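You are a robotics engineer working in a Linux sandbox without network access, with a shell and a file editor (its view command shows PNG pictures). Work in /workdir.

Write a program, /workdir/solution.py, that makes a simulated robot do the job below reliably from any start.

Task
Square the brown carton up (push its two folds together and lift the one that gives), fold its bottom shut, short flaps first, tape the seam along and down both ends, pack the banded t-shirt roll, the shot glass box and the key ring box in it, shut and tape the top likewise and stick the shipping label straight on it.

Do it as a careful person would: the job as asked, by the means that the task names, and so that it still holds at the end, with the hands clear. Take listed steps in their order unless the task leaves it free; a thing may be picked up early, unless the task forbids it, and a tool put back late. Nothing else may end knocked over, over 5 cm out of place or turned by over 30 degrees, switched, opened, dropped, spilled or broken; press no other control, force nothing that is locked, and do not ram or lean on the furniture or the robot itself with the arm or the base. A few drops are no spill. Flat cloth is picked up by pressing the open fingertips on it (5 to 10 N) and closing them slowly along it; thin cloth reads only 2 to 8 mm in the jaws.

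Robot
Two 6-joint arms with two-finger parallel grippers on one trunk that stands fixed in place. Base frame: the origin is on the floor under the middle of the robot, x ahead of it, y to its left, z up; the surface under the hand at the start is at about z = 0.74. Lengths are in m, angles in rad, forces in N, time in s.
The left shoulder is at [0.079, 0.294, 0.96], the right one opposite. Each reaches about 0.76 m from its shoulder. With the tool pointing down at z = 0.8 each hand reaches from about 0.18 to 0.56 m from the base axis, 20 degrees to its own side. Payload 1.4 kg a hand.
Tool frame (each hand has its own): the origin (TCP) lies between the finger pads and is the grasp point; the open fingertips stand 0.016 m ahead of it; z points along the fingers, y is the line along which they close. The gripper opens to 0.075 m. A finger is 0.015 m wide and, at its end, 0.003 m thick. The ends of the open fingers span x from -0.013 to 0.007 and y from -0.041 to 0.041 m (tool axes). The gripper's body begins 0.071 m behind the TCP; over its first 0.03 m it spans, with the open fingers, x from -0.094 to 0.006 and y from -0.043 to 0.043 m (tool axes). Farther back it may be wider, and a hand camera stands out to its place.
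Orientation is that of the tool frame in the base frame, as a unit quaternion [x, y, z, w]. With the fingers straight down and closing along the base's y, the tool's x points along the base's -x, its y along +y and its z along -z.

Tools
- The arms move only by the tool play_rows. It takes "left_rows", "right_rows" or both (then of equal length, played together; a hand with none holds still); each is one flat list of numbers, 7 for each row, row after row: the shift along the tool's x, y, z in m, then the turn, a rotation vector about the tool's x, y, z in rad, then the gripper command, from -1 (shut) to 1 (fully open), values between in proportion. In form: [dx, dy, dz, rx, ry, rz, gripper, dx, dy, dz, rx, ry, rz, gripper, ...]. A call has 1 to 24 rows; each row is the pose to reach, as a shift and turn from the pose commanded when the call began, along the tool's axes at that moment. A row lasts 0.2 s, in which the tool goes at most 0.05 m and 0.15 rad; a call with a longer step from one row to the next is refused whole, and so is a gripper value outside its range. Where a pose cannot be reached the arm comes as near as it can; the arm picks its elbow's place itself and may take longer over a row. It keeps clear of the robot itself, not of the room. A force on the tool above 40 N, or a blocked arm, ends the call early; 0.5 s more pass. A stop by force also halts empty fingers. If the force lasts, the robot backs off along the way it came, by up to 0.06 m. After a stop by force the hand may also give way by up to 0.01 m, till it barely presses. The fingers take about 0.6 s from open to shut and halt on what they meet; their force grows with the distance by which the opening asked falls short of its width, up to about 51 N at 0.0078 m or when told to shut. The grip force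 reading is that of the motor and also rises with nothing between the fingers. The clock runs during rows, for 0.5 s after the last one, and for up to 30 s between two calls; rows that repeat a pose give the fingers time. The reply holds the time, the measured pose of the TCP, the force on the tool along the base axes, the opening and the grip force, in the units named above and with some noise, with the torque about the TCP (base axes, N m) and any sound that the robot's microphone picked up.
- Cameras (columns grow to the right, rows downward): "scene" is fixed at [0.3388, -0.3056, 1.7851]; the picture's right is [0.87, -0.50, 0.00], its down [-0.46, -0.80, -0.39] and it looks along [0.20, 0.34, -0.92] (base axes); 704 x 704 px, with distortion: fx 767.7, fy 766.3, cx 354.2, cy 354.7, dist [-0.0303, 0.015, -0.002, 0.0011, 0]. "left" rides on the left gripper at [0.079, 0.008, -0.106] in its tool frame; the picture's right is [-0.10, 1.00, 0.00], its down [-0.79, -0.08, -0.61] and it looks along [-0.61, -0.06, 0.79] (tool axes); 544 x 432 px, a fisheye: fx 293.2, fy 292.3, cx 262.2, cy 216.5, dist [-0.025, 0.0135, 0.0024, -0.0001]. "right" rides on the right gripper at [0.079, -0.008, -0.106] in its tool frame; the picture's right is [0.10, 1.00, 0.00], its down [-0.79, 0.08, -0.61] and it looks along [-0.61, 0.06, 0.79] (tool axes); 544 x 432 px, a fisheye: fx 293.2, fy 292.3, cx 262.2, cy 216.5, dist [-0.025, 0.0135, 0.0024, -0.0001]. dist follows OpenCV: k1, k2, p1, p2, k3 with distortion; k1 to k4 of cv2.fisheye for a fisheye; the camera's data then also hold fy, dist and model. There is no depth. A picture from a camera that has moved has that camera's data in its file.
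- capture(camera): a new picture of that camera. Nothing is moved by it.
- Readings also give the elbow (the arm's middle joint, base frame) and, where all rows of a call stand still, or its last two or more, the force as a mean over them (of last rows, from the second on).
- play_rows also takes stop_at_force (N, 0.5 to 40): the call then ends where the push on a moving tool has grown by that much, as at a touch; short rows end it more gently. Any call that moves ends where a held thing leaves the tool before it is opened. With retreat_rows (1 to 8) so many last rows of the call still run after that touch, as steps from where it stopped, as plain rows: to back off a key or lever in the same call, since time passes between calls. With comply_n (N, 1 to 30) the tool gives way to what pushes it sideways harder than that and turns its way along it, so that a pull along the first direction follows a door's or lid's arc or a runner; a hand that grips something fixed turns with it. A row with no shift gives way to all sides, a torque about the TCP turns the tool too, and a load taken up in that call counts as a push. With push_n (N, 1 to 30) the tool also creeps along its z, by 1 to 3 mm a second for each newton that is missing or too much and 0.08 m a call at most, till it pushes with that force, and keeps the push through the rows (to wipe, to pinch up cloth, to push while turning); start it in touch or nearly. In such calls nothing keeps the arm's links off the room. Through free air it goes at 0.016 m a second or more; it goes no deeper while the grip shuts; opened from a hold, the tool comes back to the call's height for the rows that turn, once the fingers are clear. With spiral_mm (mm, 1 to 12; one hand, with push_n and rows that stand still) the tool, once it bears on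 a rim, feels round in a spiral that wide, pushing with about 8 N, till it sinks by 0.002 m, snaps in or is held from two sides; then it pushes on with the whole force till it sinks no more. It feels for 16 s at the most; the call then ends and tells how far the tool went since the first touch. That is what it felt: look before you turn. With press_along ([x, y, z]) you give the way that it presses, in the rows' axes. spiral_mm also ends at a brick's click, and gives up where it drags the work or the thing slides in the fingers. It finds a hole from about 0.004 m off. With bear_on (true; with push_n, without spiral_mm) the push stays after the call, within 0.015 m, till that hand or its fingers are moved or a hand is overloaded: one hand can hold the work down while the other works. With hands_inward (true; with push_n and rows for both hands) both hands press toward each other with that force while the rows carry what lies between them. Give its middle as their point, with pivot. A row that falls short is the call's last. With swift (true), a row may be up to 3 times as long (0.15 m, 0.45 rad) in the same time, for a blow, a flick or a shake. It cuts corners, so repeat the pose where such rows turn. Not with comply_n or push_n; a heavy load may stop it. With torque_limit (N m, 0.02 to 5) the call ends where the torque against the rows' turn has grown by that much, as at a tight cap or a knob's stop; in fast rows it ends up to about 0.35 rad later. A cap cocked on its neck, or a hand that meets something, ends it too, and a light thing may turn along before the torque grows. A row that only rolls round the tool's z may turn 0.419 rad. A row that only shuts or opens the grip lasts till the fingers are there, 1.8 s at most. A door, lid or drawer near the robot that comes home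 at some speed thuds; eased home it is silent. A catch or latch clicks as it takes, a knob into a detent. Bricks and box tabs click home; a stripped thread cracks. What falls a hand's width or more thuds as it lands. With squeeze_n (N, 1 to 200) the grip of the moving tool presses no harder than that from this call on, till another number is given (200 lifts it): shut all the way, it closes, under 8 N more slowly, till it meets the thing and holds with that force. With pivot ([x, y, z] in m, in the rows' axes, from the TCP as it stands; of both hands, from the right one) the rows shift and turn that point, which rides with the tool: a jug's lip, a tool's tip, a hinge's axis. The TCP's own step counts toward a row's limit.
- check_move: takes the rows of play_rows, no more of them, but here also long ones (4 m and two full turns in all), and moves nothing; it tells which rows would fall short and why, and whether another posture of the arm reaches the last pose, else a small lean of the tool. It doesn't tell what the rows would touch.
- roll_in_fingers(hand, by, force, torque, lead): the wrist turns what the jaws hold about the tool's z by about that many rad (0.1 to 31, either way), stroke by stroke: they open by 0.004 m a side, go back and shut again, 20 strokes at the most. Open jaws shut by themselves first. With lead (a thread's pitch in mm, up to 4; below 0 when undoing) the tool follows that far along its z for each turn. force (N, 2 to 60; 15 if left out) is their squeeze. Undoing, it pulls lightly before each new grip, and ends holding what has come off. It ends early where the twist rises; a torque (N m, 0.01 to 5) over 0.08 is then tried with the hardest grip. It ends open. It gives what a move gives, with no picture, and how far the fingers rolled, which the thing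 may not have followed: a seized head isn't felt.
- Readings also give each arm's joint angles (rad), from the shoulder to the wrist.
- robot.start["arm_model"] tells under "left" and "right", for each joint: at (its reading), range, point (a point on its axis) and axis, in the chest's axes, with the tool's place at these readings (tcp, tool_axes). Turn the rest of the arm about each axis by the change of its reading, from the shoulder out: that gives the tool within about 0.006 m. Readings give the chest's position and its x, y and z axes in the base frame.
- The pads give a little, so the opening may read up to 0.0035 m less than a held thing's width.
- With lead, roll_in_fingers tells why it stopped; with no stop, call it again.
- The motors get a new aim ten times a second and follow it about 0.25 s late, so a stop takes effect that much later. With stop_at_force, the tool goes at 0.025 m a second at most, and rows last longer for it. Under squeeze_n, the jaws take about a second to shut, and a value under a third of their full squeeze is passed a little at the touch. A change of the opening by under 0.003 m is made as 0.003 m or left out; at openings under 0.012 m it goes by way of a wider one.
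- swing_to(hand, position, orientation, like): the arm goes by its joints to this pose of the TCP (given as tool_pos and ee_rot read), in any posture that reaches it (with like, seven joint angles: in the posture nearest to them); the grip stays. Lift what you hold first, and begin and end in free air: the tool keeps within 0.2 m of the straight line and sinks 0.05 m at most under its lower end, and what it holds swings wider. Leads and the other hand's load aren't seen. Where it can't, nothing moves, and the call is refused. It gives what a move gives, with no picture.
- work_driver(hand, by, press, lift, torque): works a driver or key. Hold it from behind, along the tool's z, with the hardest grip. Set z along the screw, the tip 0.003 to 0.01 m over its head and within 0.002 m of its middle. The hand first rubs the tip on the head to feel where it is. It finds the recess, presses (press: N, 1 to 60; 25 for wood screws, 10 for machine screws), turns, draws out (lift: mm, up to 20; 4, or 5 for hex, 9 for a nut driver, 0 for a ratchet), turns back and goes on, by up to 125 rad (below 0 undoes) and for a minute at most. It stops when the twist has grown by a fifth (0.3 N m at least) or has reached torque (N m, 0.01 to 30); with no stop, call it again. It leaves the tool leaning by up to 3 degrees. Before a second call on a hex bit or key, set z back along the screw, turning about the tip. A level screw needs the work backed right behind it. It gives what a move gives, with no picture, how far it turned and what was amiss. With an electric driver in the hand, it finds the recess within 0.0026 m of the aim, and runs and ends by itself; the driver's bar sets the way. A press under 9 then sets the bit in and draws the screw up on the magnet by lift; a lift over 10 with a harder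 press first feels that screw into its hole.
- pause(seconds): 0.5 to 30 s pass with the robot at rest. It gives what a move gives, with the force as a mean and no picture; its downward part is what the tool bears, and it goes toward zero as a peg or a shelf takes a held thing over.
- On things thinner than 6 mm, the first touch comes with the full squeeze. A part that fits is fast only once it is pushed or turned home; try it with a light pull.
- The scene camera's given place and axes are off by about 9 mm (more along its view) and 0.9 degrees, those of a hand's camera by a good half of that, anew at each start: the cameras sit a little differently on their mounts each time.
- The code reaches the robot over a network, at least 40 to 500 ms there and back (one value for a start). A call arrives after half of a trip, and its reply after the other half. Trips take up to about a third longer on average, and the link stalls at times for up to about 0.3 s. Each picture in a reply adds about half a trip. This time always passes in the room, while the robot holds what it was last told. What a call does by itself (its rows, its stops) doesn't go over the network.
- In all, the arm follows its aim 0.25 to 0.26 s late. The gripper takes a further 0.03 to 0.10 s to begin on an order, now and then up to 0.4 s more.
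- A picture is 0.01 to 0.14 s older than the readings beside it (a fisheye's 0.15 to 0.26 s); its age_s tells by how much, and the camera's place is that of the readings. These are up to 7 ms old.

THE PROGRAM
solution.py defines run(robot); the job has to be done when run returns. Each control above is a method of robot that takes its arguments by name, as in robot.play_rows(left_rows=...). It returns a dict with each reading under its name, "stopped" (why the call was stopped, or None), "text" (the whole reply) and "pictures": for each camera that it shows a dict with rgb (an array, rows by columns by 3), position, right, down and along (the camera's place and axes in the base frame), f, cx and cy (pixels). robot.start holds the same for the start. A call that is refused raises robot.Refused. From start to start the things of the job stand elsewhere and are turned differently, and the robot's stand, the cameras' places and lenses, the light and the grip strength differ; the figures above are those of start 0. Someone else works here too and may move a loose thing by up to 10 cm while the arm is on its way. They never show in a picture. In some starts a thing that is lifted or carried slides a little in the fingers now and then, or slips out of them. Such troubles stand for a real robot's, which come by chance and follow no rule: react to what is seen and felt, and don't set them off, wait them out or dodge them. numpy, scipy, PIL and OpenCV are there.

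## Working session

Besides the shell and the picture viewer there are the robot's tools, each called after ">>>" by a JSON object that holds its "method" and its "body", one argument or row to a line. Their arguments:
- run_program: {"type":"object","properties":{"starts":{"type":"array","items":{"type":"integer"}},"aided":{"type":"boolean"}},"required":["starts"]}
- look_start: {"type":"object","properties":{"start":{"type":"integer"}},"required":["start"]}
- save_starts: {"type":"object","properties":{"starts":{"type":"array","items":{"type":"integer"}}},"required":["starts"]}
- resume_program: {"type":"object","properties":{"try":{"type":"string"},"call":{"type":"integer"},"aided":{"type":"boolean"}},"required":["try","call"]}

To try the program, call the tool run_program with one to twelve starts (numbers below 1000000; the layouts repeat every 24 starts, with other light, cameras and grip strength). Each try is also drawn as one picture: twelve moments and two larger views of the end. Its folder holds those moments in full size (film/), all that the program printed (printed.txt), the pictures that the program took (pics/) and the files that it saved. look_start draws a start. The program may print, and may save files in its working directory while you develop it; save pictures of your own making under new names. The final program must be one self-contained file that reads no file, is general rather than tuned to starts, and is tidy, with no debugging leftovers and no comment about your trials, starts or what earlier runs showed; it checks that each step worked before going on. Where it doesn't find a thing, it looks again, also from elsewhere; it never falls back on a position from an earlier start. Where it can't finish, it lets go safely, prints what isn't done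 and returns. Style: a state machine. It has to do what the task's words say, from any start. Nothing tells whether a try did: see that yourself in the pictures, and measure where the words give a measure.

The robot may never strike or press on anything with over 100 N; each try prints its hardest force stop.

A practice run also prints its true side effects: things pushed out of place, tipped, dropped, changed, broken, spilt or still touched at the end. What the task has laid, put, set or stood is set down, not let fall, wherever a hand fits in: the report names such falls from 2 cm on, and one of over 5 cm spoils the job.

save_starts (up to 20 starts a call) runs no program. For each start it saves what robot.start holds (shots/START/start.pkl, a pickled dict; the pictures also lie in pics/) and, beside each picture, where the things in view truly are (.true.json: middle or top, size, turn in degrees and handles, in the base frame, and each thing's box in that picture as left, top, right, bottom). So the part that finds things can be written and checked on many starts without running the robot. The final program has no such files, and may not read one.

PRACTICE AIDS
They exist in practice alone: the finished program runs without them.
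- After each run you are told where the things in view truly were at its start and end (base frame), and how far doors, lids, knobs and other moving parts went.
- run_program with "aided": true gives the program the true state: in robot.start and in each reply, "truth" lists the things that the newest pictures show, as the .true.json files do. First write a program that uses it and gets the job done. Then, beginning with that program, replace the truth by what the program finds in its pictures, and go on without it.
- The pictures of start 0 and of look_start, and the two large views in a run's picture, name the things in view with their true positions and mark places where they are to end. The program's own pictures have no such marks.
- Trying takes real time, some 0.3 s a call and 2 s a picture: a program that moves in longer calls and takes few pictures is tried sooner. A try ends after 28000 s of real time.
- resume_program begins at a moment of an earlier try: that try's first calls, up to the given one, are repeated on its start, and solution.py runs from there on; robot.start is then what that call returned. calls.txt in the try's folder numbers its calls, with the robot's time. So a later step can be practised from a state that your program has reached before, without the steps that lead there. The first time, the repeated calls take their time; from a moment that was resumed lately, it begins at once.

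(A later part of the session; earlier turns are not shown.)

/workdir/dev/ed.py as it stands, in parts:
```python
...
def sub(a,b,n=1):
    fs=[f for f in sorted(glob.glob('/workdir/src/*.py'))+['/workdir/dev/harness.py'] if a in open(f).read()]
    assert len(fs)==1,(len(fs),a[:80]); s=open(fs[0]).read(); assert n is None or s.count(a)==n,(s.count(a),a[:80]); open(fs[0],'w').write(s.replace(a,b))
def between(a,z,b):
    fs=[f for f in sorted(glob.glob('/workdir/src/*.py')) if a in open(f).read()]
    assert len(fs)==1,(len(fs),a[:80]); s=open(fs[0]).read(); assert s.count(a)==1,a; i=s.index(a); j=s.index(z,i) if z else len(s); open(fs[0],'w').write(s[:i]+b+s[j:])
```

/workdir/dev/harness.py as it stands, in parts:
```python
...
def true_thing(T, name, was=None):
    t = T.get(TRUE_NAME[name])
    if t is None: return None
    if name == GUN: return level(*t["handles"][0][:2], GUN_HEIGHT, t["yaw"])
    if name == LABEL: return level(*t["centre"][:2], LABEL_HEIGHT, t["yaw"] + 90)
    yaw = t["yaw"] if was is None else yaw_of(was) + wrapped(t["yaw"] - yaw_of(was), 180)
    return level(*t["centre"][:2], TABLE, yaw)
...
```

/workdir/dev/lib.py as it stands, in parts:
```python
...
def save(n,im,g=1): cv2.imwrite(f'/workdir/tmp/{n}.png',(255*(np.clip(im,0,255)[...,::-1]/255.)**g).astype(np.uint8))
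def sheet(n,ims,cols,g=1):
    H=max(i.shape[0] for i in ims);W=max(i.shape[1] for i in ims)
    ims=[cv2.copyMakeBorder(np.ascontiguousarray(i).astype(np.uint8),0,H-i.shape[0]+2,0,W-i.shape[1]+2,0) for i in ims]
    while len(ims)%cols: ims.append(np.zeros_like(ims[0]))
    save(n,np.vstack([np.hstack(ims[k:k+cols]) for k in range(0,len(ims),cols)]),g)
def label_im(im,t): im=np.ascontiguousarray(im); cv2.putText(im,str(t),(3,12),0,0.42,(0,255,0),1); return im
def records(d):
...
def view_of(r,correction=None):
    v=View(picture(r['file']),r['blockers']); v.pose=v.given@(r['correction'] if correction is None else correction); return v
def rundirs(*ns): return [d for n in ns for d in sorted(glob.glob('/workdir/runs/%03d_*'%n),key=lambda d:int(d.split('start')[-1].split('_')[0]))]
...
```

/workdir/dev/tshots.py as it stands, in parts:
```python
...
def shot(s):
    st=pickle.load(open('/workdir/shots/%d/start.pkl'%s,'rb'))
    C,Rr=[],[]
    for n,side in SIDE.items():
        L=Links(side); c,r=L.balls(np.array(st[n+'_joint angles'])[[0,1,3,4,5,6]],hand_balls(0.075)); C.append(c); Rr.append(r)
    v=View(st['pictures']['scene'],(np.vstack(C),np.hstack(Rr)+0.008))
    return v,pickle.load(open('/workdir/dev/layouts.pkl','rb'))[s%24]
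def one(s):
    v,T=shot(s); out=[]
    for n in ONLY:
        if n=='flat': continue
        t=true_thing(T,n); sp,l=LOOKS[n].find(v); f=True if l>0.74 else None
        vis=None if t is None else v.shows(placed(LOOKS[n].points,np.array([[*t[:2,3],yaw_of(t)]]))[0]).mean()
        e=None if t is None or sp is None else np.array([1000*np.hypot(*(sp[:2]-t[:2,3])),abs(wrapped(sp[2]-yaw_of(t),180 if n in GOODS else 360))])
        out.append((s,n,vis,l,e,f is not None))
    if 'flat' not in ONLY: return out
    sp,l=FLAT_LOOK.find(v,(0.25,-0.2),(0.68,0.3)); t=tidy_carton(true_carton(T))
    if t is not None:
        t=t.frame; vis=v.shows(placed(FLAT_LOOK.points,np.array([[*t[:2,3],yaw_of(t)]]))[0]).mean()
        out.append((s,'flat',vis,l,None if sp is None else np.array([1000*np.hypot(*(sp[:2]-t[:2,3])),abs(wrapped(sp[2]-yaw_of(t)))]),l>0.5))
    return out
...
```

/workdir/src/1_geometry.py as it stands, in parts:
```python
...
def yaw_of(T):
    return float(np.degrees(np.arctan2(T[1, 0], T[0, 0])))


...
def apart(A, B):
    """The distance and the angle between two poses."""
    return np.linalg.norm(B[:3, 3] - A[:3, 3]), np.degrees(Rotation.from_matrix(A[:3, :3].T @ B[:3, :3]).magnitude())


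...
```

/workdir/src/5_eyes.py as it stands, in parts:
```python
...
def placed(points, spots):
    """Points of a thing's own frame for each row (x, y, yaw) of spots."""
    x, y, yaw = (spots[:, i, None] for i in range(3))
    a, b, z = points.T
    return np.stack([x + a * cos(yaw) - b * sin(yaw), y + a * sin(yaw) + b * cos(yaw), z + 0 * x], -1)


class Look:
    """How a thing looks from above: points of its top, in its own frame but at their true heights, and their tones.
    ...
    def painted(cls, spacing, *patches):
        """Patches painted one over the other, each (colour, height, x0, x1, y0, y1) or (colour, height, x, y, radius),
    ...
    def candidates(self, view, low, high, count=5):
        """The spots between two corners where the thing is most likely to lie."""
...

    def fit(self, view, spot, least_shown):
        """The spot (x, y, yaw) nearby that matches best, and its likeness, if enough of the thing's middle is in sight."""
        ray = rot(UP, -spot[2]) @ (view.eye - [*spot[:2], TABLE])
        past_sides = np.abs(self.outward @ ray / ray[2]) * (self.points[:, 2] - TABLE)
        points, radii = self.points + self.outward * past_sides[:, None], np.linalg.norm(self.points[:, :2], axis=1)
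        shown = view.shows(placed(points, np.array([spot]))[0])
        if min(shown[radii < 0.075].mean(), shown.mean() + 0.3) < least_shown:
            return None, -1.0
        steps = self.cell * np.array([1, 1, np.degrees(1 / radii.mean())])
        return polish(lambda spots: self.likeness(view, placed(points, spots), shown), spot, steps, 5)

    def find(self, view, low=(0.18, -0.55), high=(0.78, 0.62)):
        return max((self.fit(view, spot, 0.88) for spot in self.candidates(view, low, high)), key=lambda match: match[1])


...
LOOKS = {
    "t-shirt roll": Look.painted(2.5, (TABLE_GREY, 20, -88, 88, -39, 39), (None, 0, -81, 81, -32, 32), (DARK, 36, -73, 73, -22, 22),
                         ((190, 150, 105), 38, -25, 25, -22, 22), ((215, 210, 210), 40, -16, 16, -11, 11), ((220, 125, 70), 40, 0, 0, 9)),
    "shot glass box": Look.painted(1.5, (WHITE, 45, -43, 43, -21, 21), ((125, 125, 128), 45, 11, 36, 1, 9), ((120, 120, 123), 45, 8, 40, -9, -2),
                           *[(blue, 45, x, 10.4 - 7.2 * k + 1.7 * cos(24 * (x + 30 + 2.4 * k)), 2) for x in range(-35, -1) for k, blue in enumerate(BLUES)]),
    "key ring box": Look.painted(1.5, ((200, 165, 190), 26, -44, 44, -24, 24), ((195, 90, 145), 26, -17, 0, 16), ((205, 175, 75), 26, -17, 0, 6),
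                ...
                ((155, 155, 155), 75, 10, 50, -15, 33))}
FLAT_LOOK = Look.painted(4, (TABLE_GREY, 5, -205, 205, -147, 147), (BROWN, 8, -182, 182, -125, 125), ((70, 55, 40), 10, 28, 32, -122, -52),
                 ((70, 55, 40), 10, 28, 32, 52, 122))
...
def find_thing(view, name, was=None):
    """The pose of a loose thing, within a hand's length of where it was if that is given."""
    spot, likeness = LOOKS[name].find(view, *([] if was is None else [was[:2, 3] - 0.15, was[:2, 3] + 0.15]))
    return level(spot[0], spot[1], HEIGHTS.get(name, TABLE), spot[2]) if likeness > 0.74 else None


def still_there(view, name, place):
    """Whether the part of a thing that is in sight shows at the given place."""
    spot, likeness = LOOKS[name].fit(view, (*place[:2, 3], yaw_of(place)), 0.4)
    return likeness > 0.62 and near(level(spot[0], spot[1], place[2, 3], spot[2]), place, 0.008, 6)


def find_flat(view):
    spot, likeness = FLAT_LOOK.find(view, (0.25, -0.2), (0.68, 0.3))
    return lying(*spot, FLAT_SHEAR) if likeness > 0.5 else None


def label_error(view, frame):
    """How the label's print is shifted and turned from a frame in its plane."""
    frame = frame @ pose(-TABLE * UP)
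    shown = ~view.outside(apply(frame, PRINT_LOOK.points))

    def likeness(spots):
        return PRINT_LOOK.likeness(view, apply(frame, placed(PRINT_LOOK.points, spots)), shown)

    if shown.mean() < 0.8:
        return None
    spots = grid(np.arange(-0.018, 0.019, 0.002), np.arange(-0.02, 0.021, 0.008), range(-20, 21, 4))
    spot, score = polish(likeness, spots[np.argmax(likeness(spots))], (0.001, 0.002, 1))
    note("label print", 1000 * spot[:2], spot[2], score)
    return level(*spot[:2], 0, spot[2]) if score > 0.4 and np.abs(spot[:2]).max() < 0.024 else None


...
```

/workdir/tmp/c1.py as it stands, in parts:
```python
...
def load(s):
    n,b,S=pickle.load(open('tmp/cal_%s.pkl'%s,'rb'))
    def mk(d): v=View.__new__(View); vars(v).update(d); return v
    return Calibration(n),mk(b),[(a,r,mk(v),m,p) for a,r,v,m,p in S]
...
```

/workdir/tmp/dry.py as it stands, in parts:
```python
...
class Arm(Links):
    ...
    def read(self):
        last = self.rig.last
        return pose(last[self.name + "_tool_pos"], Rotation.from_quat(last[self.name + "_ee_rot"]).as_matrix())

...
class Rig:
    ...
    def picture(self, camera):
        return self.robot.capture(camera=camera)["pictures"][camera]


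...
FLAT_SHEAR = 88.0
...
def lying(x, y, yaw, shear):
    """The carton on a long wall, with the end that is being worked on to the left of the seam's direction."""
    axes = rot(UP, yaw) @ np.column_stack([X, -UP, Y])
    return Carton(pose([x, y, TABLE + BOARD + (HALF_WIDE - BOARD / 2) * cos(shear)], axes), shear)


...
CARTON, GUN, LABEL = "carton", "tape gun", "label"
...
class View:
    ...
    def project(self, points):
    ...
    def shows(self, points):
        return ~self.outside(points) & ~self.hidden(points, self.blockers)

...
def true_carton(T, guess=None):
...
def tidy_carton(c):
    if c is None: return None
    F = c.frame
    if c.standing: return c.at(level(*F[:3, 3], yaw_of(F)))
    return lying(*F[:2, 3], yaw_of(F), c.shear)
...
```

```bash
cd /workdir; cat > tmp/t1.py <<'E'
exec(open('/workdir/dev/tshots.py').read().split("if __name__")[0])
ims=[]
for s in (28,240,7,223,252,4):
    v,T=shot(s); t=tidy_carton(true_carton(T)).frame
    print(s,'true',t[:2,3].round(3),round(yaw_of(t)))
    for c in FLAT_LOOK.candidates(v,(0.25,-0.2),(0.68,0.3)):
        sp,l=FLAT_LOOK.fit(v,c,0.3); print('   ',c.round(3),None if sp is None else sp.round(3),round(l,3), v.shows(placed(FLAT_LOOK.points,np.array([c]))[0]).mean().round(2))
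    ims.append(cv2.resize(v.rgb,(520,520)))
Image.fromarray(np.vstack([np.hstack(ims[:3]),np.hstack(ims[3:])])).save('tmp/a.png')
L=pickle.load(open('/workdir/dev/layouts.pkl','rb'))
print([round(yaw_of(tidy_carton(true_carton(L[k])).frame)) for k in range(24)])
E
python3 tmp/t1.py
```

```text
28 true [0.52  0.056] 119
    [  0.546   0.064 120.   ] [  0.547   0.066 120.211] 0.716 0.97
    [  0.546   0.064 300.   ] [  0.55    0.061 300.211] 0.703 0.97
    [  0.57    0.016 300.   ] [  0.55    0.059 300.739] 0.694 1.0
    [  0.57    0.016 120.   ] [  0.547   0.065 120.422] 0.7 1.0
    [  0.514   0.112 300.   ] [  0.544   0.07  300.317] 0.722 0.89
240 true [0.524 0.056] 62
    [  0.538   0.064 240.   ] [  0.537   0.061 241.478] 0.681 0.95
    [ 0.538  0.064 60.   ] [ 0.535  0.057 61.689] 0.696 0.95
    [  0.562   0.112 240.   ] [  0.538   0.062 241.056] 0.639 0.99
    [ 0.562  0.112 60.   ] [ 0.535  0.057 61.689] 0.65 0.99
    [  0.514   0.016 240.   ] [  0.534   0.056 242.639] 0.707 0.88
7 true [ 0.511 -0.015] 90
    [0.53  0.032 0.   ] [0.532 0.036 5.172] 0.446 0.81
    [ 0.498 -0.024 90.   ] [ 0.496 -0.021 90.528] 0.822 0.58
    [  0.53    0.032 180.   ] [  0.532   0.038 184.75 ] 0.446 0.81
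    [  0.498  -0.024 270.   ] [  0.496  -0.028 270.95 ] 0.799 0.58
    [  0.49    0.024 270.   ] [  0.496   0.004 270.95 ] 0.754 0.6
223 true [ 0.511 -0.015] 90
    [ 0.498  0.032 90.   ] [ 0.499  0.036 91.161] 0.682 0.72
    [  0.498   0.032 270.   ] [  0.499   0.036 271.161] 0.682 0.72
    [0.53  0.064 0.   ] [0.53  0.07  6.017] 0.379 0.9
    [  0.53    0.064 180.   ] [  0.53    0.07  186.017] 0.379 0.9
    [  0.498  -0.016 270.   ] [  0.5     0.01  272.111] 0.782 0.66
252 true [ 0.495 -0.094] 82
    [ 0.49 -0.08 80.  ] [ 0.492 -0.081 82.956] 0.842 0.62
    [  0.49  -0.08 260.  ] [  0.492  -0.084 262.956] 0.809 0.62
    [  0.506   0.008 260.   ] [  0.5    -0.021 262.956] 0.612 0.76
    [ 0.506  0.008 80.   ] [ 0.499 -0.024 82.956] 0.576 0.76
    [ 0.53  -0.024  0.   ] [ 0.543 -0.026 -3.483] 0.433 0.88
4 true [0.52  0.056] 119
    [  0.514   0.064 120.   ] [  0.517   0.062 119.894] 0.788 0.86
    [  0.514   0.064 300.   ] [  0.518   0.062 299.894] 0.77 0.86
    [  0.538   0.016 120.   ] [  0.517   0.063 119.789] 0.75 0.87
    [  0.546   0.016 300.   ] [  0.518   0.064 298.628] 0.721 0.89
    [  0.562   0.064 280.   ] [  0.519   0.064 298.155] 0.656 0.98Traceback (most recent call last):
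  File "/workdir/tmp/t1.py", line 9, in <module>
    Image.fromarray(np.vstack([np.hstack(ims[:3]),np.hstack(ims[3:])])).save('tmp/a.png')
    ^^^^^
NameError: name 'Image' is not defined
```

View /workdir/tmp/a.png

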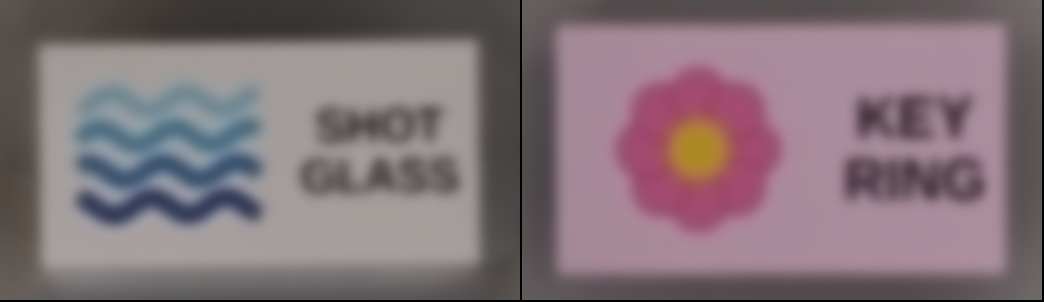

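```bash
cd /workdir; cat > tmp/e.py <<'E'
exec(open('/workdir/dev/ed.py').read())
sub('''    def fit(self, view, spot, least_shown):
        """The spot (x, y, yaw) nearby that matches best, and its likeness, if enough of the thing's middle is in sight."""''',
'''    def fit(self, view, spot, least_shown=0.88, core=0.075):
        """The spot (x, y, yaw) nearby that matches best, and its likeness, if enough of the thing's core is in sight."""''')
sub("if min(shown[radii < 0.075].mean(), shown.mean() + 0.3) < least_shown:","if min(shown[radii < core].mean(), shown.mean() + 0.3) < least_shown:")
sub("max((self.fit(view, spot, 0.88) for spot in self.candidates(view, low, high)), key=lambda match: match[1])","max((self.fit(view, spot) for spot in self.candidates(view, low, high)), key=lambda match: match[1])")
sub("spot[2]) if likeness > 0.74 else None","spot[2]) if likeness > LIKE_ENOUGH.get(name, 0.74) else None")
sub('''FLAT_LOOK = Look.painted(4,''','''LIKE_ENOUGH = {"shot glass box": 0.68, GUN: 0.8}
FLAT_LOOK = Look.painted(4,''')
between("def find_flat(view):","def label_error",'''def find_flat(view):
    """The flat carton. Only its slots tell one fold from the other, so both ways round are tried on the same part of the picture."""
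    spot, likeness = FLAT_LOOK.find(view, (0.25, -0.2), (0.68, 0.3))
    if likeness > 0.5:
        spot, likeness = max((FLAT_LOOK.fit(view, spot + [0, 0, turn], 0.85, 0.3) for turn in (0, 180)), key=lambda match: match[1])
    return lying(*spot, FLAT_SHEAR) if likeness > 0.5 else None


''')
E
python3 tmp/e.py; grep -n "def label_error" -B3 -A3 src/5_eyes.py; cat dev/ed.py
python3 - <<'E'
s=open('/workdir/dev/tshots.py').read()
s=s.replace("f=True if l>0.74 else None","f=True if l>LIKE_ENOUGH.get(n,0.74) else None")
s=s.replace("sp,l=FLAT_LOOK.find(v,(0.25,-0.2),(0.68,0.3));","fl=find_flat(v); sp,l=(None,-1) if fl is None else (np.array([*fl.frame[:2,3],yaw_of(fl.frame)]),0.9);")
open('/workdir/dev/tshots.py','w').write(s)
E
dev/build MAX_TROUBLES=6; OMP_NUM_THREADS=1 OPENBLAS_NUM_THREADS=1 timeout 560 python3 dev/tshots.py
```

```text
136-    return lying(*spot, FLAT_SHEAR) if likeness > 0.5 else None
137-
138-
139:def label_error(view, frame):
140-    """How the label's print is shifted and turned from a frame in its plane."""
141-    frame = frame @ pose(-TABLE * UP)
142-    shown = ~view.outside(apply(frame, PRINT_LOOK.points))
import glob
def sub(a,b,n=1):
    fs=[f for f in sorted(glob.glob('/workdir/src/*.py'))+['/workdir/dev/harness.py'] if a in open(f).read()]
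    assert len(fs)==1,(len(fs),a[:80]); s=open(fs[0]).read(); assert n is None or s.count(a)==n,(s.count(a),a[:80]); open(fs[0],'w').write(s.replace(a,b))
def between(a,z,b):
    fs=[f for f in sorted(glob.glob('/workdir/src/*.py')) if a in open(f).read()]
    assert len(fs)==1,(len(fs),a[:80]); s=open(fs[0]).read(); assert s.count(a)==1,a; i=s.index(a); j=s.index(z,i) if z else len(s); open(fs[0],'w').write(s[:i]+b+s[j:])
t-shirt roll 20 likeness [0.86 0.87 0.91] err [[11.0, 19.0, 31.0], [1.0, 1.0, 3.0]]
     best false [0.59, 0.6, 0.61, 0.63]
shot glass box 75 likeness [0.73 0.82 0.93] err [[12.0, 23.0, 30.0], [0.0, 1.0, 2.0]]
     210 vis 1.00 l 0.73 [18.  2.] True
     222 vis 1.00 l 0.81 [14.  1.] True
     246 vis 1.00 l 0.80 [30.  2.] True
     247 vis 1.00 l 0.77 [18.  0.] True
     best false [0.46, 0.47, 0.52, 0.6]
key ring box 68 likeness [0.45 0.91 0.95] err [[13.0, 24.0, 566.0], [0.0, 1.0, 74.0]]
     4 vis 0.90 l 0.92 [28.  7.] True
     255 vis 0.98 l 0.45 [566.  74.] False
     best false [0.47, 0.47, 0.47, 0.48]
tape gun 88 likeness [0.61 0.64 0.96] err [[20.0, 230.0, 253.0], [1.0, 133.0, 135.0]]
     8 vis 0.73 l 0.65 [234. 130.] False
     9 vis 0.82 l 0.71 [240. 134.] False
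     11 vis 0.80 l 0.70 [253. 135.] False
     13 vis 0.82 l 0.64 [217. 107.] False
     19 vis 0.77 l 0.63 [58. 23.] False
     21 vis 0.61 l 0.64 [180.  88.] False
     22 vis 0.62 l 0.71 [230. 133.] False
     23 vis 0.67 l 0.70 [213. 116.] False
     31 vis 0.79 l 0.71 [248. 132.] False
     63 vis 0.83 l 0.64 [221. 111.] False
     71 vis 0.81 l 0.72 [239. 133.] False
     200 vis 0.63 l 0.65 [208.  91.] False
     207 vis 0.94 l 0.69 [229. 134.] False
     210 vis 0.64 l 0.95 [21.  5.] True
     213 vis 0.78 l 0.71 [229. 134.] False
     214 vis 0.75 l 0.71 [226. 135.] False
     215 vis 0.81 l 0.71 [227. 134.] False
     221 vis 0.95 l 0.69 [219. 133.] False
     223 vis 0.69 l 0.61 [222. 133.] False
     225 vis 0.69 l 0.71 [229. 133.] False
     227 vis 0.62 l 0.64 [192.  84.] False
     236 vis 0.88 l 0.71 [237. 132.] False
     237 vis 0.85 l 0.65 [218. 119.] False
     239 vis 0.66 l 0.66 [227. 104.] False
     245 vis 0.70 l 0.72 [236. 133.] False
     248 vis 0.76 l 0.65 [222. 112.] False
     254 vis 0.93 l 0.66 [161.  81.] False
     259 vis 0.67 l 0.64 [243. 115.] False
     best false [0.71, 0.71, 0.72, 0.72]
label 86 likeness [0.88 0.92 0.95] err [[13.0, 25.0, 40.0], [0.0, 1.0, 2.0]]
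     best false [0.67]
flat 51 likeness [0.9 0.9 0.9] err [[13.0, 22.0, 31.0], [0.0, 1.0, 2.0]]
     best false []
```

```bash
cd /workdir; cat > tmp/t1.py <<'E'
exec(open('/workdir/dev/tshots.py').read().split("if __name__")[0])
v,T=shot(255); n='key ring box'; t=true_thing(T,n); print(t[:2,3],yaw_of(t))
for c in LOOKS[n].candidates(v,(0.18, -0.55),(0.78, 0.62)):
    print(c, LOOKS[n].fit(v,c), LOOKS[n].fit(v,c,0.3))
cv2.imwrite('tmp/a.png',v.rgb[...,::-1])
E
python3 tmp/t1.py; cat dev/lib.py; cat dev/harness.py
```

```text
[ 0.256 -0.221] -169.0
[  0.272  -0.25  290.   ] (None, -1.0) (array([  0.27,  -0.25, 280.65]), 0.9487566947937012)
[  0.248  -0.238 190.   ] (None, -1.0) (array([  0.25 ,  -0.236, 190.267]), 0.9144338369369507)
[ 0.28  -0.234  0.   ] (None, -1.0) (array([ 0.283, -0.232,  1.87 ]), 0.8229916095733643)
[ 0.268 -0.218 80.   ] (None, -1.0) (array([ 0.268, -0.216, 82.137]), 0.745818555355072)
[ 0.532  0.274 80.   ] (array([ 0.531,  0.274, 84.809]), 0.4487757086753845) (array([ 0.531,  0.274, 84.809]), 0.4487757086753845)
import glob,json,pickle,os,sys,time
exec(compile("".join(open(f).read() for f in sorted(glob.glob('/workdir/src/*.py'))),'src','exec'))
np.set_printoptions(precision=3, suppress=True, linewidth=220)
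def picture(p):
    p=p.replace('.png',''); d=json.load(open(p+'.json')); d['rgb']=cv2.imread(p+'.png')[...,::-1]; return d
def save(n,im,g=1): cv2.imwrite(f'/workdir/tmp/{n}.png',(255*(np.clip(im,0,255)[...,::-1]/255.)**g).astype(np.uint8))
def sheet(n,ims,cols,g=1):
    H=max(i.shape[0] for i in ims);W=max(i.shape[1] for i in ims)
    ims=[cv2.copyMakeBorder(np.ascontiguousarray(i).astype(np.uint8),0,H-i.shape[0]+2,0,W-i.shape[1]+2,0) for i in ims]
    while len(ims)%cols: ims.append(np.zeros_like(ims[0]))
    save(n,np.vstack([np.hstack(ims[k:k+cols]) for k in range(0,len(ims),cols)]),g)
def label_im(im,t): im=np.ascontiguousarray(im); cv2.putText(im,str(t),(3,12),0,0.42,(0,255,0),1); return im
def records(d):
    out=[]
    with open(d+'/views.pkl','rb') as f:
        while True:
            try: out.append(pickle.load(f))
            except EOFError: break
    files=sorted([f for f in glob.glob(d+'/pics/*.png') if not os.path.basename(f).startswith('000')],key=lambda f:int(os.path.basename(f).split('_')[0]))
    ns=[r['n'] for r in out if r['kind']=='view']; file=dict(zip(ns[::-1],files[::-1]))
    for r in out:
        r['file']=file.get(r['n']); r['dir']=d; r['args']=[Carton(*a[1:]) if isinstance(a,tuple) and a and isinstance(a[0],str) and a[0]=='carton' else a for a in r['args']]
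        r['T']={t['name'].replace('brown carton ',''):t for t in r['truth']}
    return out
def view_of(r,correction=None):
    v=View(picture(r['file']),r['blockers']); v.pose=v.given@(r['correction'] if correction is None else correction); return v
def rundirs(*ns): return [d for n in ns for d in sorted(glob.glob('/workdir/runs/%03d_*'%n),key=lambda d:int(d.split('start')[-1].split('_')[0]))]
_h=open('/workdir/dev/harness.py').read(); exec(_h[_h.index('TRUE_NAME ='):_h.index('def plain')])
def true_camera(v,T,report=False):
    """correction of the scene camera from things with truth"""
    P,U=[],[]
    for n in (*GOODS,LABEL):
        t=true_thing(T,n)
        if t is None: continue
        sp,l=LOOKS[n].find(v,t[:2,3]-0.04,t[:2,3]+0.04)
        if l>0.75:
            z=np.median(LOOKS[n].points[:,2]); P.append([*t[:2,3],z]); U.append(v.project([sp[0],sp[1],z]))
    P,U=np.array(P),np.array(U); keep=v.pose
    def res(c):
        v.pose=v.given@pose(c[:3]*[0.006,0.006,0.012],Rotation.from_rotvec(0.009*c[3:]).as_matrix())
        return np.concatenate([((v.project(P)-U)/0.6).ravel(),c])
    r=res(least_squares(res,np.zeros(6)).x); C=inv(v.given)@v.pose; v.pose=keep
    if report: print('   true cam',len(P),'px rms %.2f'%(0.6*np.sqrt((r[:-6]**2).mean())),r[-6:])
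    return C
def on_level(v,px,z):
    p=np.array([0.4,0,z])
    for _ in range(8):
        J=np.column_stack([(v.project(p+1e-4*e)-v.project(p))/1e-4 for e in (X,Y)]); p[:2]+=np.linalg.solve(J,px-v.project(p))
    return p

HANDS=("left","right"); SIDE={"left":1.0,"right":-1.0}
def load_ck(run,start,n):
    f=glob.glob('/workdir/runs/%03d_start%d/ck_%04d_*.pkl'%(run,start,n))[0]; d=pickle.load(open(f,'rb')); j=d['job']
    for k,v in j.items():
        if isinstance(v,tuple) and v and isinstance(v[0],str) and v[0]=='carton': j[k]=Carton(*v[1:])
    j['clutter']=j['clutter'].astype(float)
    j['arms']=[Links(a['side'],a['offsets'],a['base']-np.array([0.06,0.3*a['side'],0.96])) for a in d['arms']]
    return j


# =============================== DEV HARNESS ===============================
import json, time, pickle, base64, os, sys, traceback
np.set_printoptions(precision=3, suppress=True, linewidth=220)
RESUME, DRY, STOP_AT, USE_TRUTH, CHECKS = None, False, None, set(), True
_log = None
def note(*a):
    global _log
    if DRY: return print("   ", *a)
    _log = _log or open("log.txt", "a")
    print(*[round(x, 4) if isinstance(x, float) else x for x in a], file=_log, flush=True)
class Counted:
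    def __init__(self, robot, n=0):
        self._r = robot; self.n = n; self.start = robot.start; self.Refused = robot.Refused; self.truth = {}; self.truth_list = []
    def __getattr__(self, k):
        f = getattr(self._r, k)
        def call(**kw):
            self.n += 1
            out = f(**kw)
            if k == "capture":
                self.truth_list = out.get("truth") or []
                self.truth = {t["name"].replace("brown carton ", ""): t for t in self.truth_list}
            elif not DRY:
                for l in out["text"].split("\n"):
                    if l and not l.startswith(("time", "left_", "right_", "chest", "left joints", "right joints", "stops so far")): note("   >> #%d" % self.n, l[:130])
                with open("moves.txt", "a") as m:
                    for h in ("left", "right"):
                        if h + "_rows" in kw:
                            A = getattr(JOB, h); T = A.true_pose(pose(out[h + "_tool_pos"], Rotation.from_quat(out[h + "_ee_rot"]).as_matrix()))
                            print("#%d" % self.n, JOB.state, where().split(":")[0], h[0], len(kw[h + "_rows"]) // 7, "at", (1000 * T[:3, 3]).round().astype(int), "F", np.round(out[h + "_force"]).astype(int), "q", np.round(out[h + "_joint angles"], 2), "gap", out[h + "_finger_gap"], *strain(A, kw[h + "_rows"], out, T), file=m)
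            return out
        return call
def strain(A, rows, out, T):
    sent = A.sent @ pose(rows[-7:-4], Rotation.from_rotvec(rows[-4:-1]).as_matrix())
    e = 1000 * (Links(A.side).solve(sent)[0] - np.array(out[A.name + "_joint angles"])[[0, 1, 3, 4, 5, 6]]); d = 1000 * apart(sent, T)[0]
    return ("STRAIN", e.round().astype(int), round(d)) if np.abs(e).max() > 70 or d > 40 else ()
TRUE_NAME = {"t-shirt roll": "banded t-shirt roll", "shot glass box": "shot glass box", "key ring box": "key ring box", GUN: "red tape gun", LABEL: "shipping label"}
WALLS = ("left", "back", "right", "front")
def true_carton(T, guess=None):
    w = [T[n]["now"] for n in ("left wall", "right wall") if n in T] + [180 - T[n]["now"] for n in ("back wall",) if n in T]
    if not w and guess is None: return None
    def fit(shear):
        c = Carton(np.eye(4), shear); a, b = [], []
        for k, n in enumerate(WALLS):
            p = c.hinge(k)[:3, 3]
            for name, q, key in ((n + " top flap", p, "pivot"), (n + " bottom flap", p * [1, 1, -1], "pivot"), ("brown carton" if k == 3 else n + " wall", p * [1, 1, 0], "centre")):
                if name in T: a.append(q); b.append(T[name][key])
        a, b = np.array(a), np.array(b)
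        if len(a) < 3 or np.linalg.svd(a - a.mean(0))[1][1] < 0.02: return None
        R = Rotation.align_vectors(b - b.mean(0), a - a.mean(0))[0].as_matrix()
        return pose(b.mean(0) - R @ a.mean(0), R)
    if not w and not guess.standing: return None
    shear = w[0] - 90 if w else 0.0
    K = fit(shear)
    if K is None: return None
    c = Carton(K, shear, *[tuple(T.get("%s %s flap" % (n, e), {}).get("now", np.nan) for n in WALLS) for e in ("top", "bottom")])
    if guess is None: return c.reversed()
    half = lambda c: Carton(c.frame @ pose(axes=rot(UP, 180)), c.shear, c.flaps[2:] + c.flaps[:2], c.under[2:] + c.under[:2])
    c = min((c, half(c), c.reversed(), half(c.reversed())), key=lambda c: apart(c.frame, guess.frame)[1])
    fill = lambda a, b: tuple(float(y if np.isnan(x) else x) for x, y in zip(a, b))
    return replace(c, flaps=fill(c.flaps, guess.flaps), under=fill(c.under, guess.under))
def tidy_carton(c):
    if c is None: return None
    F = c.frame
    if c.standing: return c.at(level(*F[:3, 3], yaw_of(F)))
    return lying(*F[:2, 3], yaw_of(F), c.shear)
def true_thing(T, name, was=None):
    t = T.get(TRUE_NAME[name])
    if t is None: return None
    if name == GUN: return level(*t["handles"][0][:2], GUN_HEIGHT, t["yaw"])
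    if name == LABEL: return level(*t["centre"][:2], LABEL_HEIGHT, t["yaw"] + 90)
    yaw = t["yaw"] if was is None else yaw_of(was) + wrapped(t["yaw"] - yaw_of(was), 180)
    return level(*t["centre"][:2], TABLE, yaw)
def true_gun(T, nominal):
    t = T.get("red tape gun")
    if not t: return None
    h, c = np.array(t["handles"][0]), np.array(t["centre"])
    R = Rotation.align_vectors([unit(c - h)], [unit(nominal[:3, :3] @ [0.0935, 0.0175, 0])])[0].as_matrix()
    return pose(h, R @ nominal[:3, :3])
def show_carton(c):
    return "None" if c is None else "c %s yaw %.1f up %.2f shear %.0f flaps %s" % (c.frame[:3, 3], yaw_of(c.frame), c.frame[2, 2], c.shear, np.round(c.flaps))
def show_pose(T): return "None" if T is None else "%s yaw %.1f" % (T[:3, 3], yaw_of(T))
def versus(a, b):
    if isinstance(a, Carton): return "%s shear %.0f flaps %s" % (versus(a.frame, b.frame), a.shear - b.shear, np.round(np.subtract(a.flaps, b.flaps)))
    return "%s %.1f" % ((1000 * (a - b)[:3, 3]).round(1), wrapped(yaw_of(a) - yaw_of(b), 180))
def plain(x): return ("carton", x.frame, x.shear, x.flaps, x.under) if isinstance(x, Carton) else x
def record(kind, view, *args):
    if DRY: return
    with open("views.pkl", "ab") as f:
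        pickle.dump(dict(kind=kind, n=view.n, camera=view.name, state=JOB.state, done=JOB.steps_done, truth=view.truth_list, blockers=view.blockers,
                         correction=inv(view.given) @ view.pose, args=[plain(a) for a in args], at={a.name: a.at for a in JOB.arms}, read={a.name: a.read for a in JOB.arms},
                         opening={a.name: a.opening for a in JOB.arms}, held={a.name: a.held and tuple(a.held) for a in JOB.arms}, places=JOB.places, carton=plain(JOB.carton)), f)
def _tag(view, name):
    r = JOB.rig.robot; view.truth, view.truth_list, view.n, view.name = r.truth, r.truth_list, r.n, name
    record("view", view); return view
_scene, _wrist = Eyes.scene, Eyes.hand
Eyes.scene = lambda self: _tag(_scene(self), "scene")
Eyes.hand = lambda self, arm: _tag(_wrist(self, arm), arm.name)
_still = still_there
def still_there(view, name, place):
    record("still_there", view, name, place)
    spot, likeness = LOOKS[name].fit(view, (*place[:2, 3], yaw_of(place)), 0.4)
    note("  #%d %s still_there" % (view.n, view.name), name, round(likeness, 2), None if spot is None else ((spot - [*place[:2, 3], yaw_of(place)]) * [1000, 1000, 1]).round(1))
    return DRY or _still(view, name, place)
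_real = {n: globals().get(n) for n in ("find_flat", "find_carton", "find_held_shut", "find_thing", "gun_grip", "label_error")}
def _both(key, name, view, args, true, show):
    record(name, view, *args)
    found, t0 = None, time.process_time()
    if _real[name] and key not in USE_TRUTH: found = _real[name](view, *args)
    head = ["  #%d %s %s" % (view.n, view.name, name), *[a for a in args if isinstance(a, str)]]
    if key in USE_TRUTH:
        if not DRY: note(*head, "true:", show(true))
        return true
    note(*head, show(found), *(["| off", versus(found, true)] if true is not None and found is not None and not DRY else []), "(%.1fs)" % (time.process_time() - t0))
    return found
def find_flat(view, *a): return _both("flat", "find_flat", view, a, tidy_carton(true_carton(view.truth)), show_carton)
def find_carton(view, guess, *a): return _both("carton", "find_carton", view, (guess, *a), tidy_carton(true_carton(view.truth, guess)), show_carton)
def find_held_shut(view, guess): return guess if DRY else _both("carton", "find_held_shut", view, (guess,), tidy_carton(true_carton(view.truth, guess)), show_carton)
def find_thing(view, name, was=None, *a): return _both("thing", "find_thing", view, (name, was, *a), true_thing(view.truth, name, was), show_pose)
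def gun_grip(view, tool):
    record("gun_grip", view, tool)
    g = TAPE_GRIP if DRY else _real["gun_grip"](view, tool)
    note("  #%d gun_grip: roller off" % view.n, (1000 * (apply(TAPE_GRIP @ inv(g), ROLLER) - ROLLER)).round(1))
    return g
def label_error(view, frame):
    record("label_error", view, frame)
    return (None if JOB.state == "label" else np.eye(4)) if DRY else _real["label_error"](view, frame)
_seam = seam_taped
def seam_taped(view, carton): return 1.0 if DRY else _seam(view, carton)
def check(tag, S=None):
    if DRY or not CHECKS: return
    view = JOB.eyes.scene(); record("check", view, tag, JOB.carton)
    T = view.truth
    if not T: return note("  check", tag, "#%d" % view.n)
    c = true_carton(T, JOB.carton); extra = ""
    if S is not None and c is not None and JOB.left.held:
        G = true_gun(T, JOB.left.at @ inv(JOB.left.held.grip))
        if G is not None: extra = "true roller %s" % np.round(1000 * apply(inv(raised(c.frame, HALF_HIGH)) @ G, ROLLER))
    note("  check", tag, "#%d" % view.n, show_carton(c), extra)
def where():
    f, out = sys._getframe(), []
    while f and f.f_code.co_name != JOB.state: out.append(f.f_code.co_name); f = f.f_back
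    return "%s:%s" % (f and f.f_lineno, "<".join(n for n in out[2:] if n not in ("go", "move", "play", "_play_dbg", "_ideal", "dry_check"))[-40:])
_play = Rig.play
def _play_dbg(self, paths, pushes=None, **o):
    for h, p in paths.items():
        r = h.reach(np.array(p))
        if r.min() < 0.02: note("!!REACH", JOB.state, where(), h.name, round(r.min(), 2), h.solve(p[int(np.argmin(r))])[0], p[int(np.argmin(r))][:3, 3])
    if DRY: dry_check(self, paths)
    return _play(self, paths, pushes, **o)
Rig.play = _play_dbg
class Stop(Exception): pass
def snapshot(job):
    d = {k: plain(v) for k, v in vars(job).items() if k not in ("rig", "eyes", "view", "setbacks", "arms", "left", "right")}
    d["clutter"] = job.clutter.astype(np.float16)
    arms = [dict({k: v for k, v in vars(a).items() if k not in ("rig", "other")}, load=tuple(a.load), held=a.held and tuple(a.held)) for a in job.arms]
    v = job.eyes.last
    cam = v and dict(position=v.given[:3, 3], right=v.given[:3, 0], down=v.given[:3, 1], along=v.given[:3, 2], f=v.focal[0], fy=v.focal[1], cx=v.centre[0], cy=v.centre[1], dist=list(v.lens), shape=v.rgb.shape)
    return dict(n=job.rig.robot.n, job=d, arms=arms, last={k: v for k, v in job.rig.last.items() if k not in ("pictures", "truth", "arm_model")}, cam=cam, numbers=job.eyes.calibration.numbers)
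def restore(job, d):
    for k, v in d["job"].items(): setattr(job, k, Carton(*v[1:]) if isinstance(v, tuple) and v and isinstance(v[0], str) and v[0] == "carton" else v)
    job.clutter = job.clutter.astype(float); job.rig.robot.n = d["n"]; job.eyes.calibration = Calibration(d["numbers"])
    for a, v in zip(job.arms, d["arms"]): vars(a).update(v, load=Load(*v["load"]), held=v["held"] and Held(*v["held"]))
    if d["cam"]: job.eyes.last = job.eyes.calibration.correct(View(dict(d["cam"], rgb=np.zeros(d["cam"]["shape"]))))
_step = Job.step
def _step_dbg(self):
    n = self.rig.robot.n
    if not DRY: pickle.dump(snapshot(self), open("ck_%04d_%s.pkl" % (n, self.state), "wb"))
    if STOP_AT and (self.state, self.steps_done) == STOP_AT or self.state == STOP_AT: raise Stop()
    note("== %s #%d t=%.0f" % (self.state, n, self.rig.last["time"]))
    try: _step(self)
    except Trouble as t:
        note("** TROUBLE", self.state, "#%d" % self.rig.robot.n, str(t)[:200], ["%s:%d" % (f.name, f.lineno) for f in traceback.extract_tb(sys.exc_info()[2])][2:5]); self.troubles = getattr(self, "troubles", 0) + 1
        if self.troubles > MAX_TROUBLES: check("trouble"); raise Stop()
        raise
Job.step = _step_dbg
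MAX_TROUBLES = 99
def run(robot):
    global JOB
    counted = Counted(robot)
    if RESUME:
        d = pickle.loads(base64.b64decode(RESUME)); counted.start = d["last"]
    JOB = Job(counted)
    if RESUME: restore(JOB, d)
    try: JOB.run()
    except Stop: pass
    except Exception: note(traceback.format_exc()); raise
    note("== END", JOB.state, "#%d t=%.0f" % (counted.n, JOB.rig.last["time"]))

def at_state(name):
    global restore
    r = restore
    def restore(job, d): r(job, d); job.state = name
```

```bash
cd /workdir; cat > dev/trec.py <<'E'
exec(open('/workdir/dev/lib.py').read())
from multiprocessing import Pool
def one(d):
    out=[]
    for r in records(d):
        if r['file'] is None or r['kind'] not in ('still_there','find_thing','find_flat'): continue
        v=view_of(r); tag=os.path.basename(d)+'#%d %s'%(r['n'],r['camera'])
        if r['kind']=='still_there':
            n,place=r['args']; sp,l=LOOKS[n].fit(v,(*place[:2,3],yaw_of(place)),0.4); t=true_thing(r['T'],n,place)
            moved=None if t is None else apart(t,place)
            out.append(('still',n,tag,l,still_there(v,n,place),moved,None if sp is None else (sp-[*place[:2,3],yaw_of(place)])*[1000,1000,1]))
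        elif r['kind']=='find_thing':
            n,was=r['args'][:2]; f=find_thing(v,n,was); t=true_thing(r['T'],n,f)
            out.append(('find',n,tag,r['state'],f is not None,None if f is None or t is None else np.array(apart(f,t))*[1000,1],t is not None))
        else:
            f=find_flat(v); t=tidy_carton(true_carton(r['T']))
            out.append(('find','flat',tag,r['state'],f is not None,None if f is None or t is None else np.array(apart(f.frame,t.frame))*[1000,1],t is not None))
    return out
if __name__=='__main__':
    cv2.setNumThreads(1)
    with Pool(2) as p: R=sum(p.map(one,rundirs(*map(int,sys.argv[1:]))),[])
    for n in (*LOOKS,'flat'):
        s=[x for x in R if x[0]=='still' and x[1]==n]
        if s:
            print('still',n,len(s),'yes',sum(x[4] for x in s),'likeness',np.percentile([x[3] for x in s if x[4]],[0,10,50]).round(2))
            for x in s:
                if not x[4] or (x[5] is not None and x[5][0]>0.012): print('    ',x[2],round(x[3],2),x[4],x[5] and np.round(x[5],3),None if x[6] is None else x[6].round(1))
        s=[x for x in R if x[0]=='find' and x[1]==n and x[3]!='calibrate']
        e=np.array([x[5] for x in s if x[5] is not None])
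        print('find',n,len(s),'yes',sum(x[4] for x in s),'err',np.percentile(e,[50,90,100],axis=0).T.round(1).tolist(),'missed',[(x[2],x[3]) for x in s if not x[4]], 'calib missed',[x[2] for x in R if x[0]=='find' and x[1]==n and x[3]=='calibrate' and not x[4]])
E
OMP_NUM_THREADS=1 OPENBLAS_NUM_THREADS=1 timeout 570 python3 dev/trec.py 87 103
```

```text
still t-shirt roll 45 yes 41 likeness [0.84 0.88 0.9 ]
     103_start14#64 left 0.34 False [0.093 3.   ] [  9.2  16.7 -29.2]
     103_start14#65 scene 0.62 False [0.093 3.   ] [ 6.9 31.4 -8.6]
     103_start15#66 left 0.85 False [0.061 1.75 ] [ 40.5 -32.8   0.4]
     103_start15#67 scene 0.26 False [0.067 1.75 ] [ -9.2  40.3 -14. ]
find t-shirt roll 74 yes 74 err [[2.8, 4.3, 18.3], [0.4, 1.3, 3.2]] missed [] calib missed []
still shot glass box 57 yes 46 likeness [0.75 0.8  0.86]
     087_start1#77 scene -1.0 False [0.002 0.75 ] None
     087_start6#346 scene -1.0 False [0.003 0.75 ] None
     087_start10#76 scene -1.0 False [0.003 0.75 ] None
     087_start13#372 scene -1.0 False [0.004 0.   ] None
     087_start22#67 scene -1.0 False [0.001 0.25 ] None
     087_start22#327 scene -1.0 False [0.001 0.   ] None
     087_start27#76 scene -1.0 False [0.003 0.   ] None
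     087_start27#355 scene -1.0 False [0.004 0.25 ] None
     103_start1#77 scene -1.0 False [0.002 0.75 ] None
     103_start16#321 scene -1.0 False [0.002 0.5  ] None
     103_start21#67 scene -1.0 False [0.002 0.25 ] None
find shot glass box 89 yes 87 err [[2.6, 3.9, 5.5], [0.3, 0.6, 0.9]] missed [('087_start22#318 right', 'pack'), ('087_start22#331 right', 'pack')] calib missed []
still key ring box 42 yes 42 likeness [0.86 0.9  0.92]
find key ring box 69 yes 69 err [[3.1, 4.0, 5.2], [0.3, 0.6, 1.3]] missed [] calib missed []
still tape gun 132 yes 97 likeness [0.62 0.85 0.91]
     087_start1#147 left 0.52 False [0.001 0.   ] [-13.1   4.5   1.3]
     087_start4#142 left 0.37 False [0.002 0.   ] [-32.6  11.8   5.7]
     087_start4#143 scene -1.0 False [0.002 0.   ] None
     087_start4#498 left 0.88 False [0.007 1.   ] [-0.2 -9.   1.1]
     087_start4#499 scene -1.0 False [0.007 1.   ] None
     087_start6#157 left 0.79 False [0.002 0.5  ] [-10.9   1.5   0.3]
     087_start10#148 left 0.63 False [0.003 0.25 ] [-20.6   3.6  -0.1]
     087_start10#483 left 0.87 False [0.004 0.5  ] [ -1.5 -10.5   0.6]
     087_start10#484 scene -1.0 False [0.004 0.5  ] None
     087_start11#141 left 0.66 False [0.002 0.25 ] [-8.2  6.2  1.1]
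     087_start12#173 left 0.6 False [0.001 0.75 ] [-17.2   1.3   1.2]
     087_start12#174 scene -1.0 False [0.001 0.75 ] None
     087_start12#524 left 0.72 False [0.003 0.   ] [-15.6  -7.7   1. ]
     087_start12#525 scene -1.0 False [0.003 0.   ] None
     087_start13#143 left 0.37 False [0.001 0.5  ] [-21.8   5.1   1.2]
     087_start17#131 left 0.7 False [0.002 0.   ] [-14.1   1.7   0.2]
     087_start17#132 scene -1.0 False [0.002 0.   ] None
     087_start24#152 left 0.52 False [0.003 0.25 ] [-14.4   7.1   4.1]
     087_start27#154 left 0.68 False [0.003 0.5  ] [-15.7  -1.1   1.1]
     087_start27#155 scene -1.0 False [0.003 0.5  ] None
     087_start27#530 left 0.72 False [0.004 1.   ] [-8.3 -9.7  1.5]
     087_start27#531 scene -1.0 False [0.004 1.   ] None
     103_start1#147 left 0.51 False [0.001 0.   ] [-13.3   4.5   0.9]
     103_start14#149 left 0.46 False [0.001 0.25 ] [-41.8   0.2  -2.7]
     103_start14#150 scene -1.0 False [0.001 0.25 ] None
     103_start14#491 left 0.81 False [0.004 0.   ] [ -8.1 -15.6   0.8]
     103_start14#492 scene -1.0 False [0.004 0.   ] None
     103_start15#152 left 0.78 False [0.001 0.5  ] [-9.4  2.3  1.1]
     103_start16#141 left 0.7 False [0.   0.25] [-11.1   5.1   0.4]
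     103_start18#254 left 0.82 False [0.002 0.   ] [-11.8  -0.2   0.2]
     103_start19#141 left 0.81 False [0.002 0.75 ] [-10.3   4.5  -0.1]
     103_start19#479 left 0.83 False [0.004 1.   ] [ -2.6 -12.2   0.9]
     103_start19#480 scene -1.0 False [0.004 1.   ] None
     103_start20#132 left 0.54 False [0.001 0.   ] [-8.6  3.2  0.4]
     103_start21#224 left 0.66 False [0.002 0.75 ] [-9.7  3.4  2.2]
find tape gun 239 yes 218 err [[5.5, 7.7, 8.4], [0.6, 1.4, 2.4]] missed [('087_start1#395 scene', 'shut_long'), ('103_start23#61 left', 'survey'), ('103_start23#65 left', 'survey'), ('103_start23#73 right', 'survey'), ('103_start23#75 right', 'survey'), ('103_start23#77 right', 'survey'), ('103_start23#93 left', 'survey'), ('103_start23#97 left', 'survey'), ('103_start23#105 right', 'survey'), ('103_start23#107 right', 'survey'), ('103_start23#109 right', 'survey'), ('103_start23#125 left', 'survey'), ('103_start23#129 left', 'survey'), ('103_start23#137 right', 'survey'), ('103_start23#139 right', 'survey'), ('103_start23#141 right', 'survey'), ('103_start23#157 left', 'survey'), ('103_start23#161 left', 'survey'), ('103_start23#169 right', 'survey'), ('103_start23#171 right', 'survey'), ('103_start23#173 right', 'survey')] calib missed []
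find label 41 yes 40 err [[2.4, 3.3, 3.7], [0.3, 0.5, 0.7]] missed [('103_start15#563 scene', 'label')] calib missed []Traceback (most recent call last):
  File "/workdir/dev/trec.py", line 30, in <module>
    print('find',n,len(s),'yes',sum(x[4] for x in s),'err',np.percentile(e,[50,90,100],axis=0).T.round(1).tolist(),'missed',[(x[2],x[3]) for x in s if not x[4]], 'calib missed',[x[2] for x in R if x[0]=='find' and x[1]==n and x[3]=='calibrate' and not x[4]])
                                                           ~~~~~~~~~~~~~^^^^^^^^^^^^^^^^^^^^^^
    return _quantile_unchecked(
        a, q, axis, out, overwrite_input, method, keepdims, weights)
    return _ureduce(a,
                    func=_quantile_ureduce_func,
    ...<5 lines>...
                    overwrite_input=overwrite_input,
                    method=method)
    r = func(a, **kwargs)
    result = _quantile(arr,
                       quantiles=q,
    ...<2 lines>...
                       out=out,
                       weights=wgt)
    slices_having_nans = np.isnan(arr[-1, ...])
                                  ~~~^^^^^^^^^
IndexError: index -1 is out of bounds for axis 0 with size 0
```

```bash
cd /workdir; cat > tmp/t1.py <<'E'
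exec(open('/workdir/dev/lib.py').read())
ims=[]
for r in records(rundirs(103)[-1]):
    if r['kind']=='find_thing' and r['args'][0]==GUN and r['n'] in (61,65,73,75,77,93):
        v=view_of(r); t=true_thing(r['T'],GUN); sp,l=LOOKS[GUN].find(v)
        im=v.rgb.copy()
        if t is not None:
            s=(*t[:2,3],yaw_of(t)); P=placed(LOOKS[GUN].points,np.array([s]))[0]; print(r['n'],np.round(s,2),sp,l,v.shows(P).mean(),LOOKS[GUN].fit(v,s,0.3))
            for p in v.project(P[::25]): cv2.circle(im,tuple(int(a) for a in p),1,(0,255,0),-1)
        ims.append(label_im(im,r['n']))
sheet('a',ims,3)
E
python3 tmp/t1.py
```

```text
61 [  0.57   0.38 -12.  ] None -1.0 0.2818239392020266 (array([ 0.566,  0.381, -7.458]), 0.9745296239852905)
93 [  0.57   0.38 -12.  ] None -1.0 0.26535782140595315 (array([ 0.565,  0.381, -6.701]), 0.9731228947639465)
```

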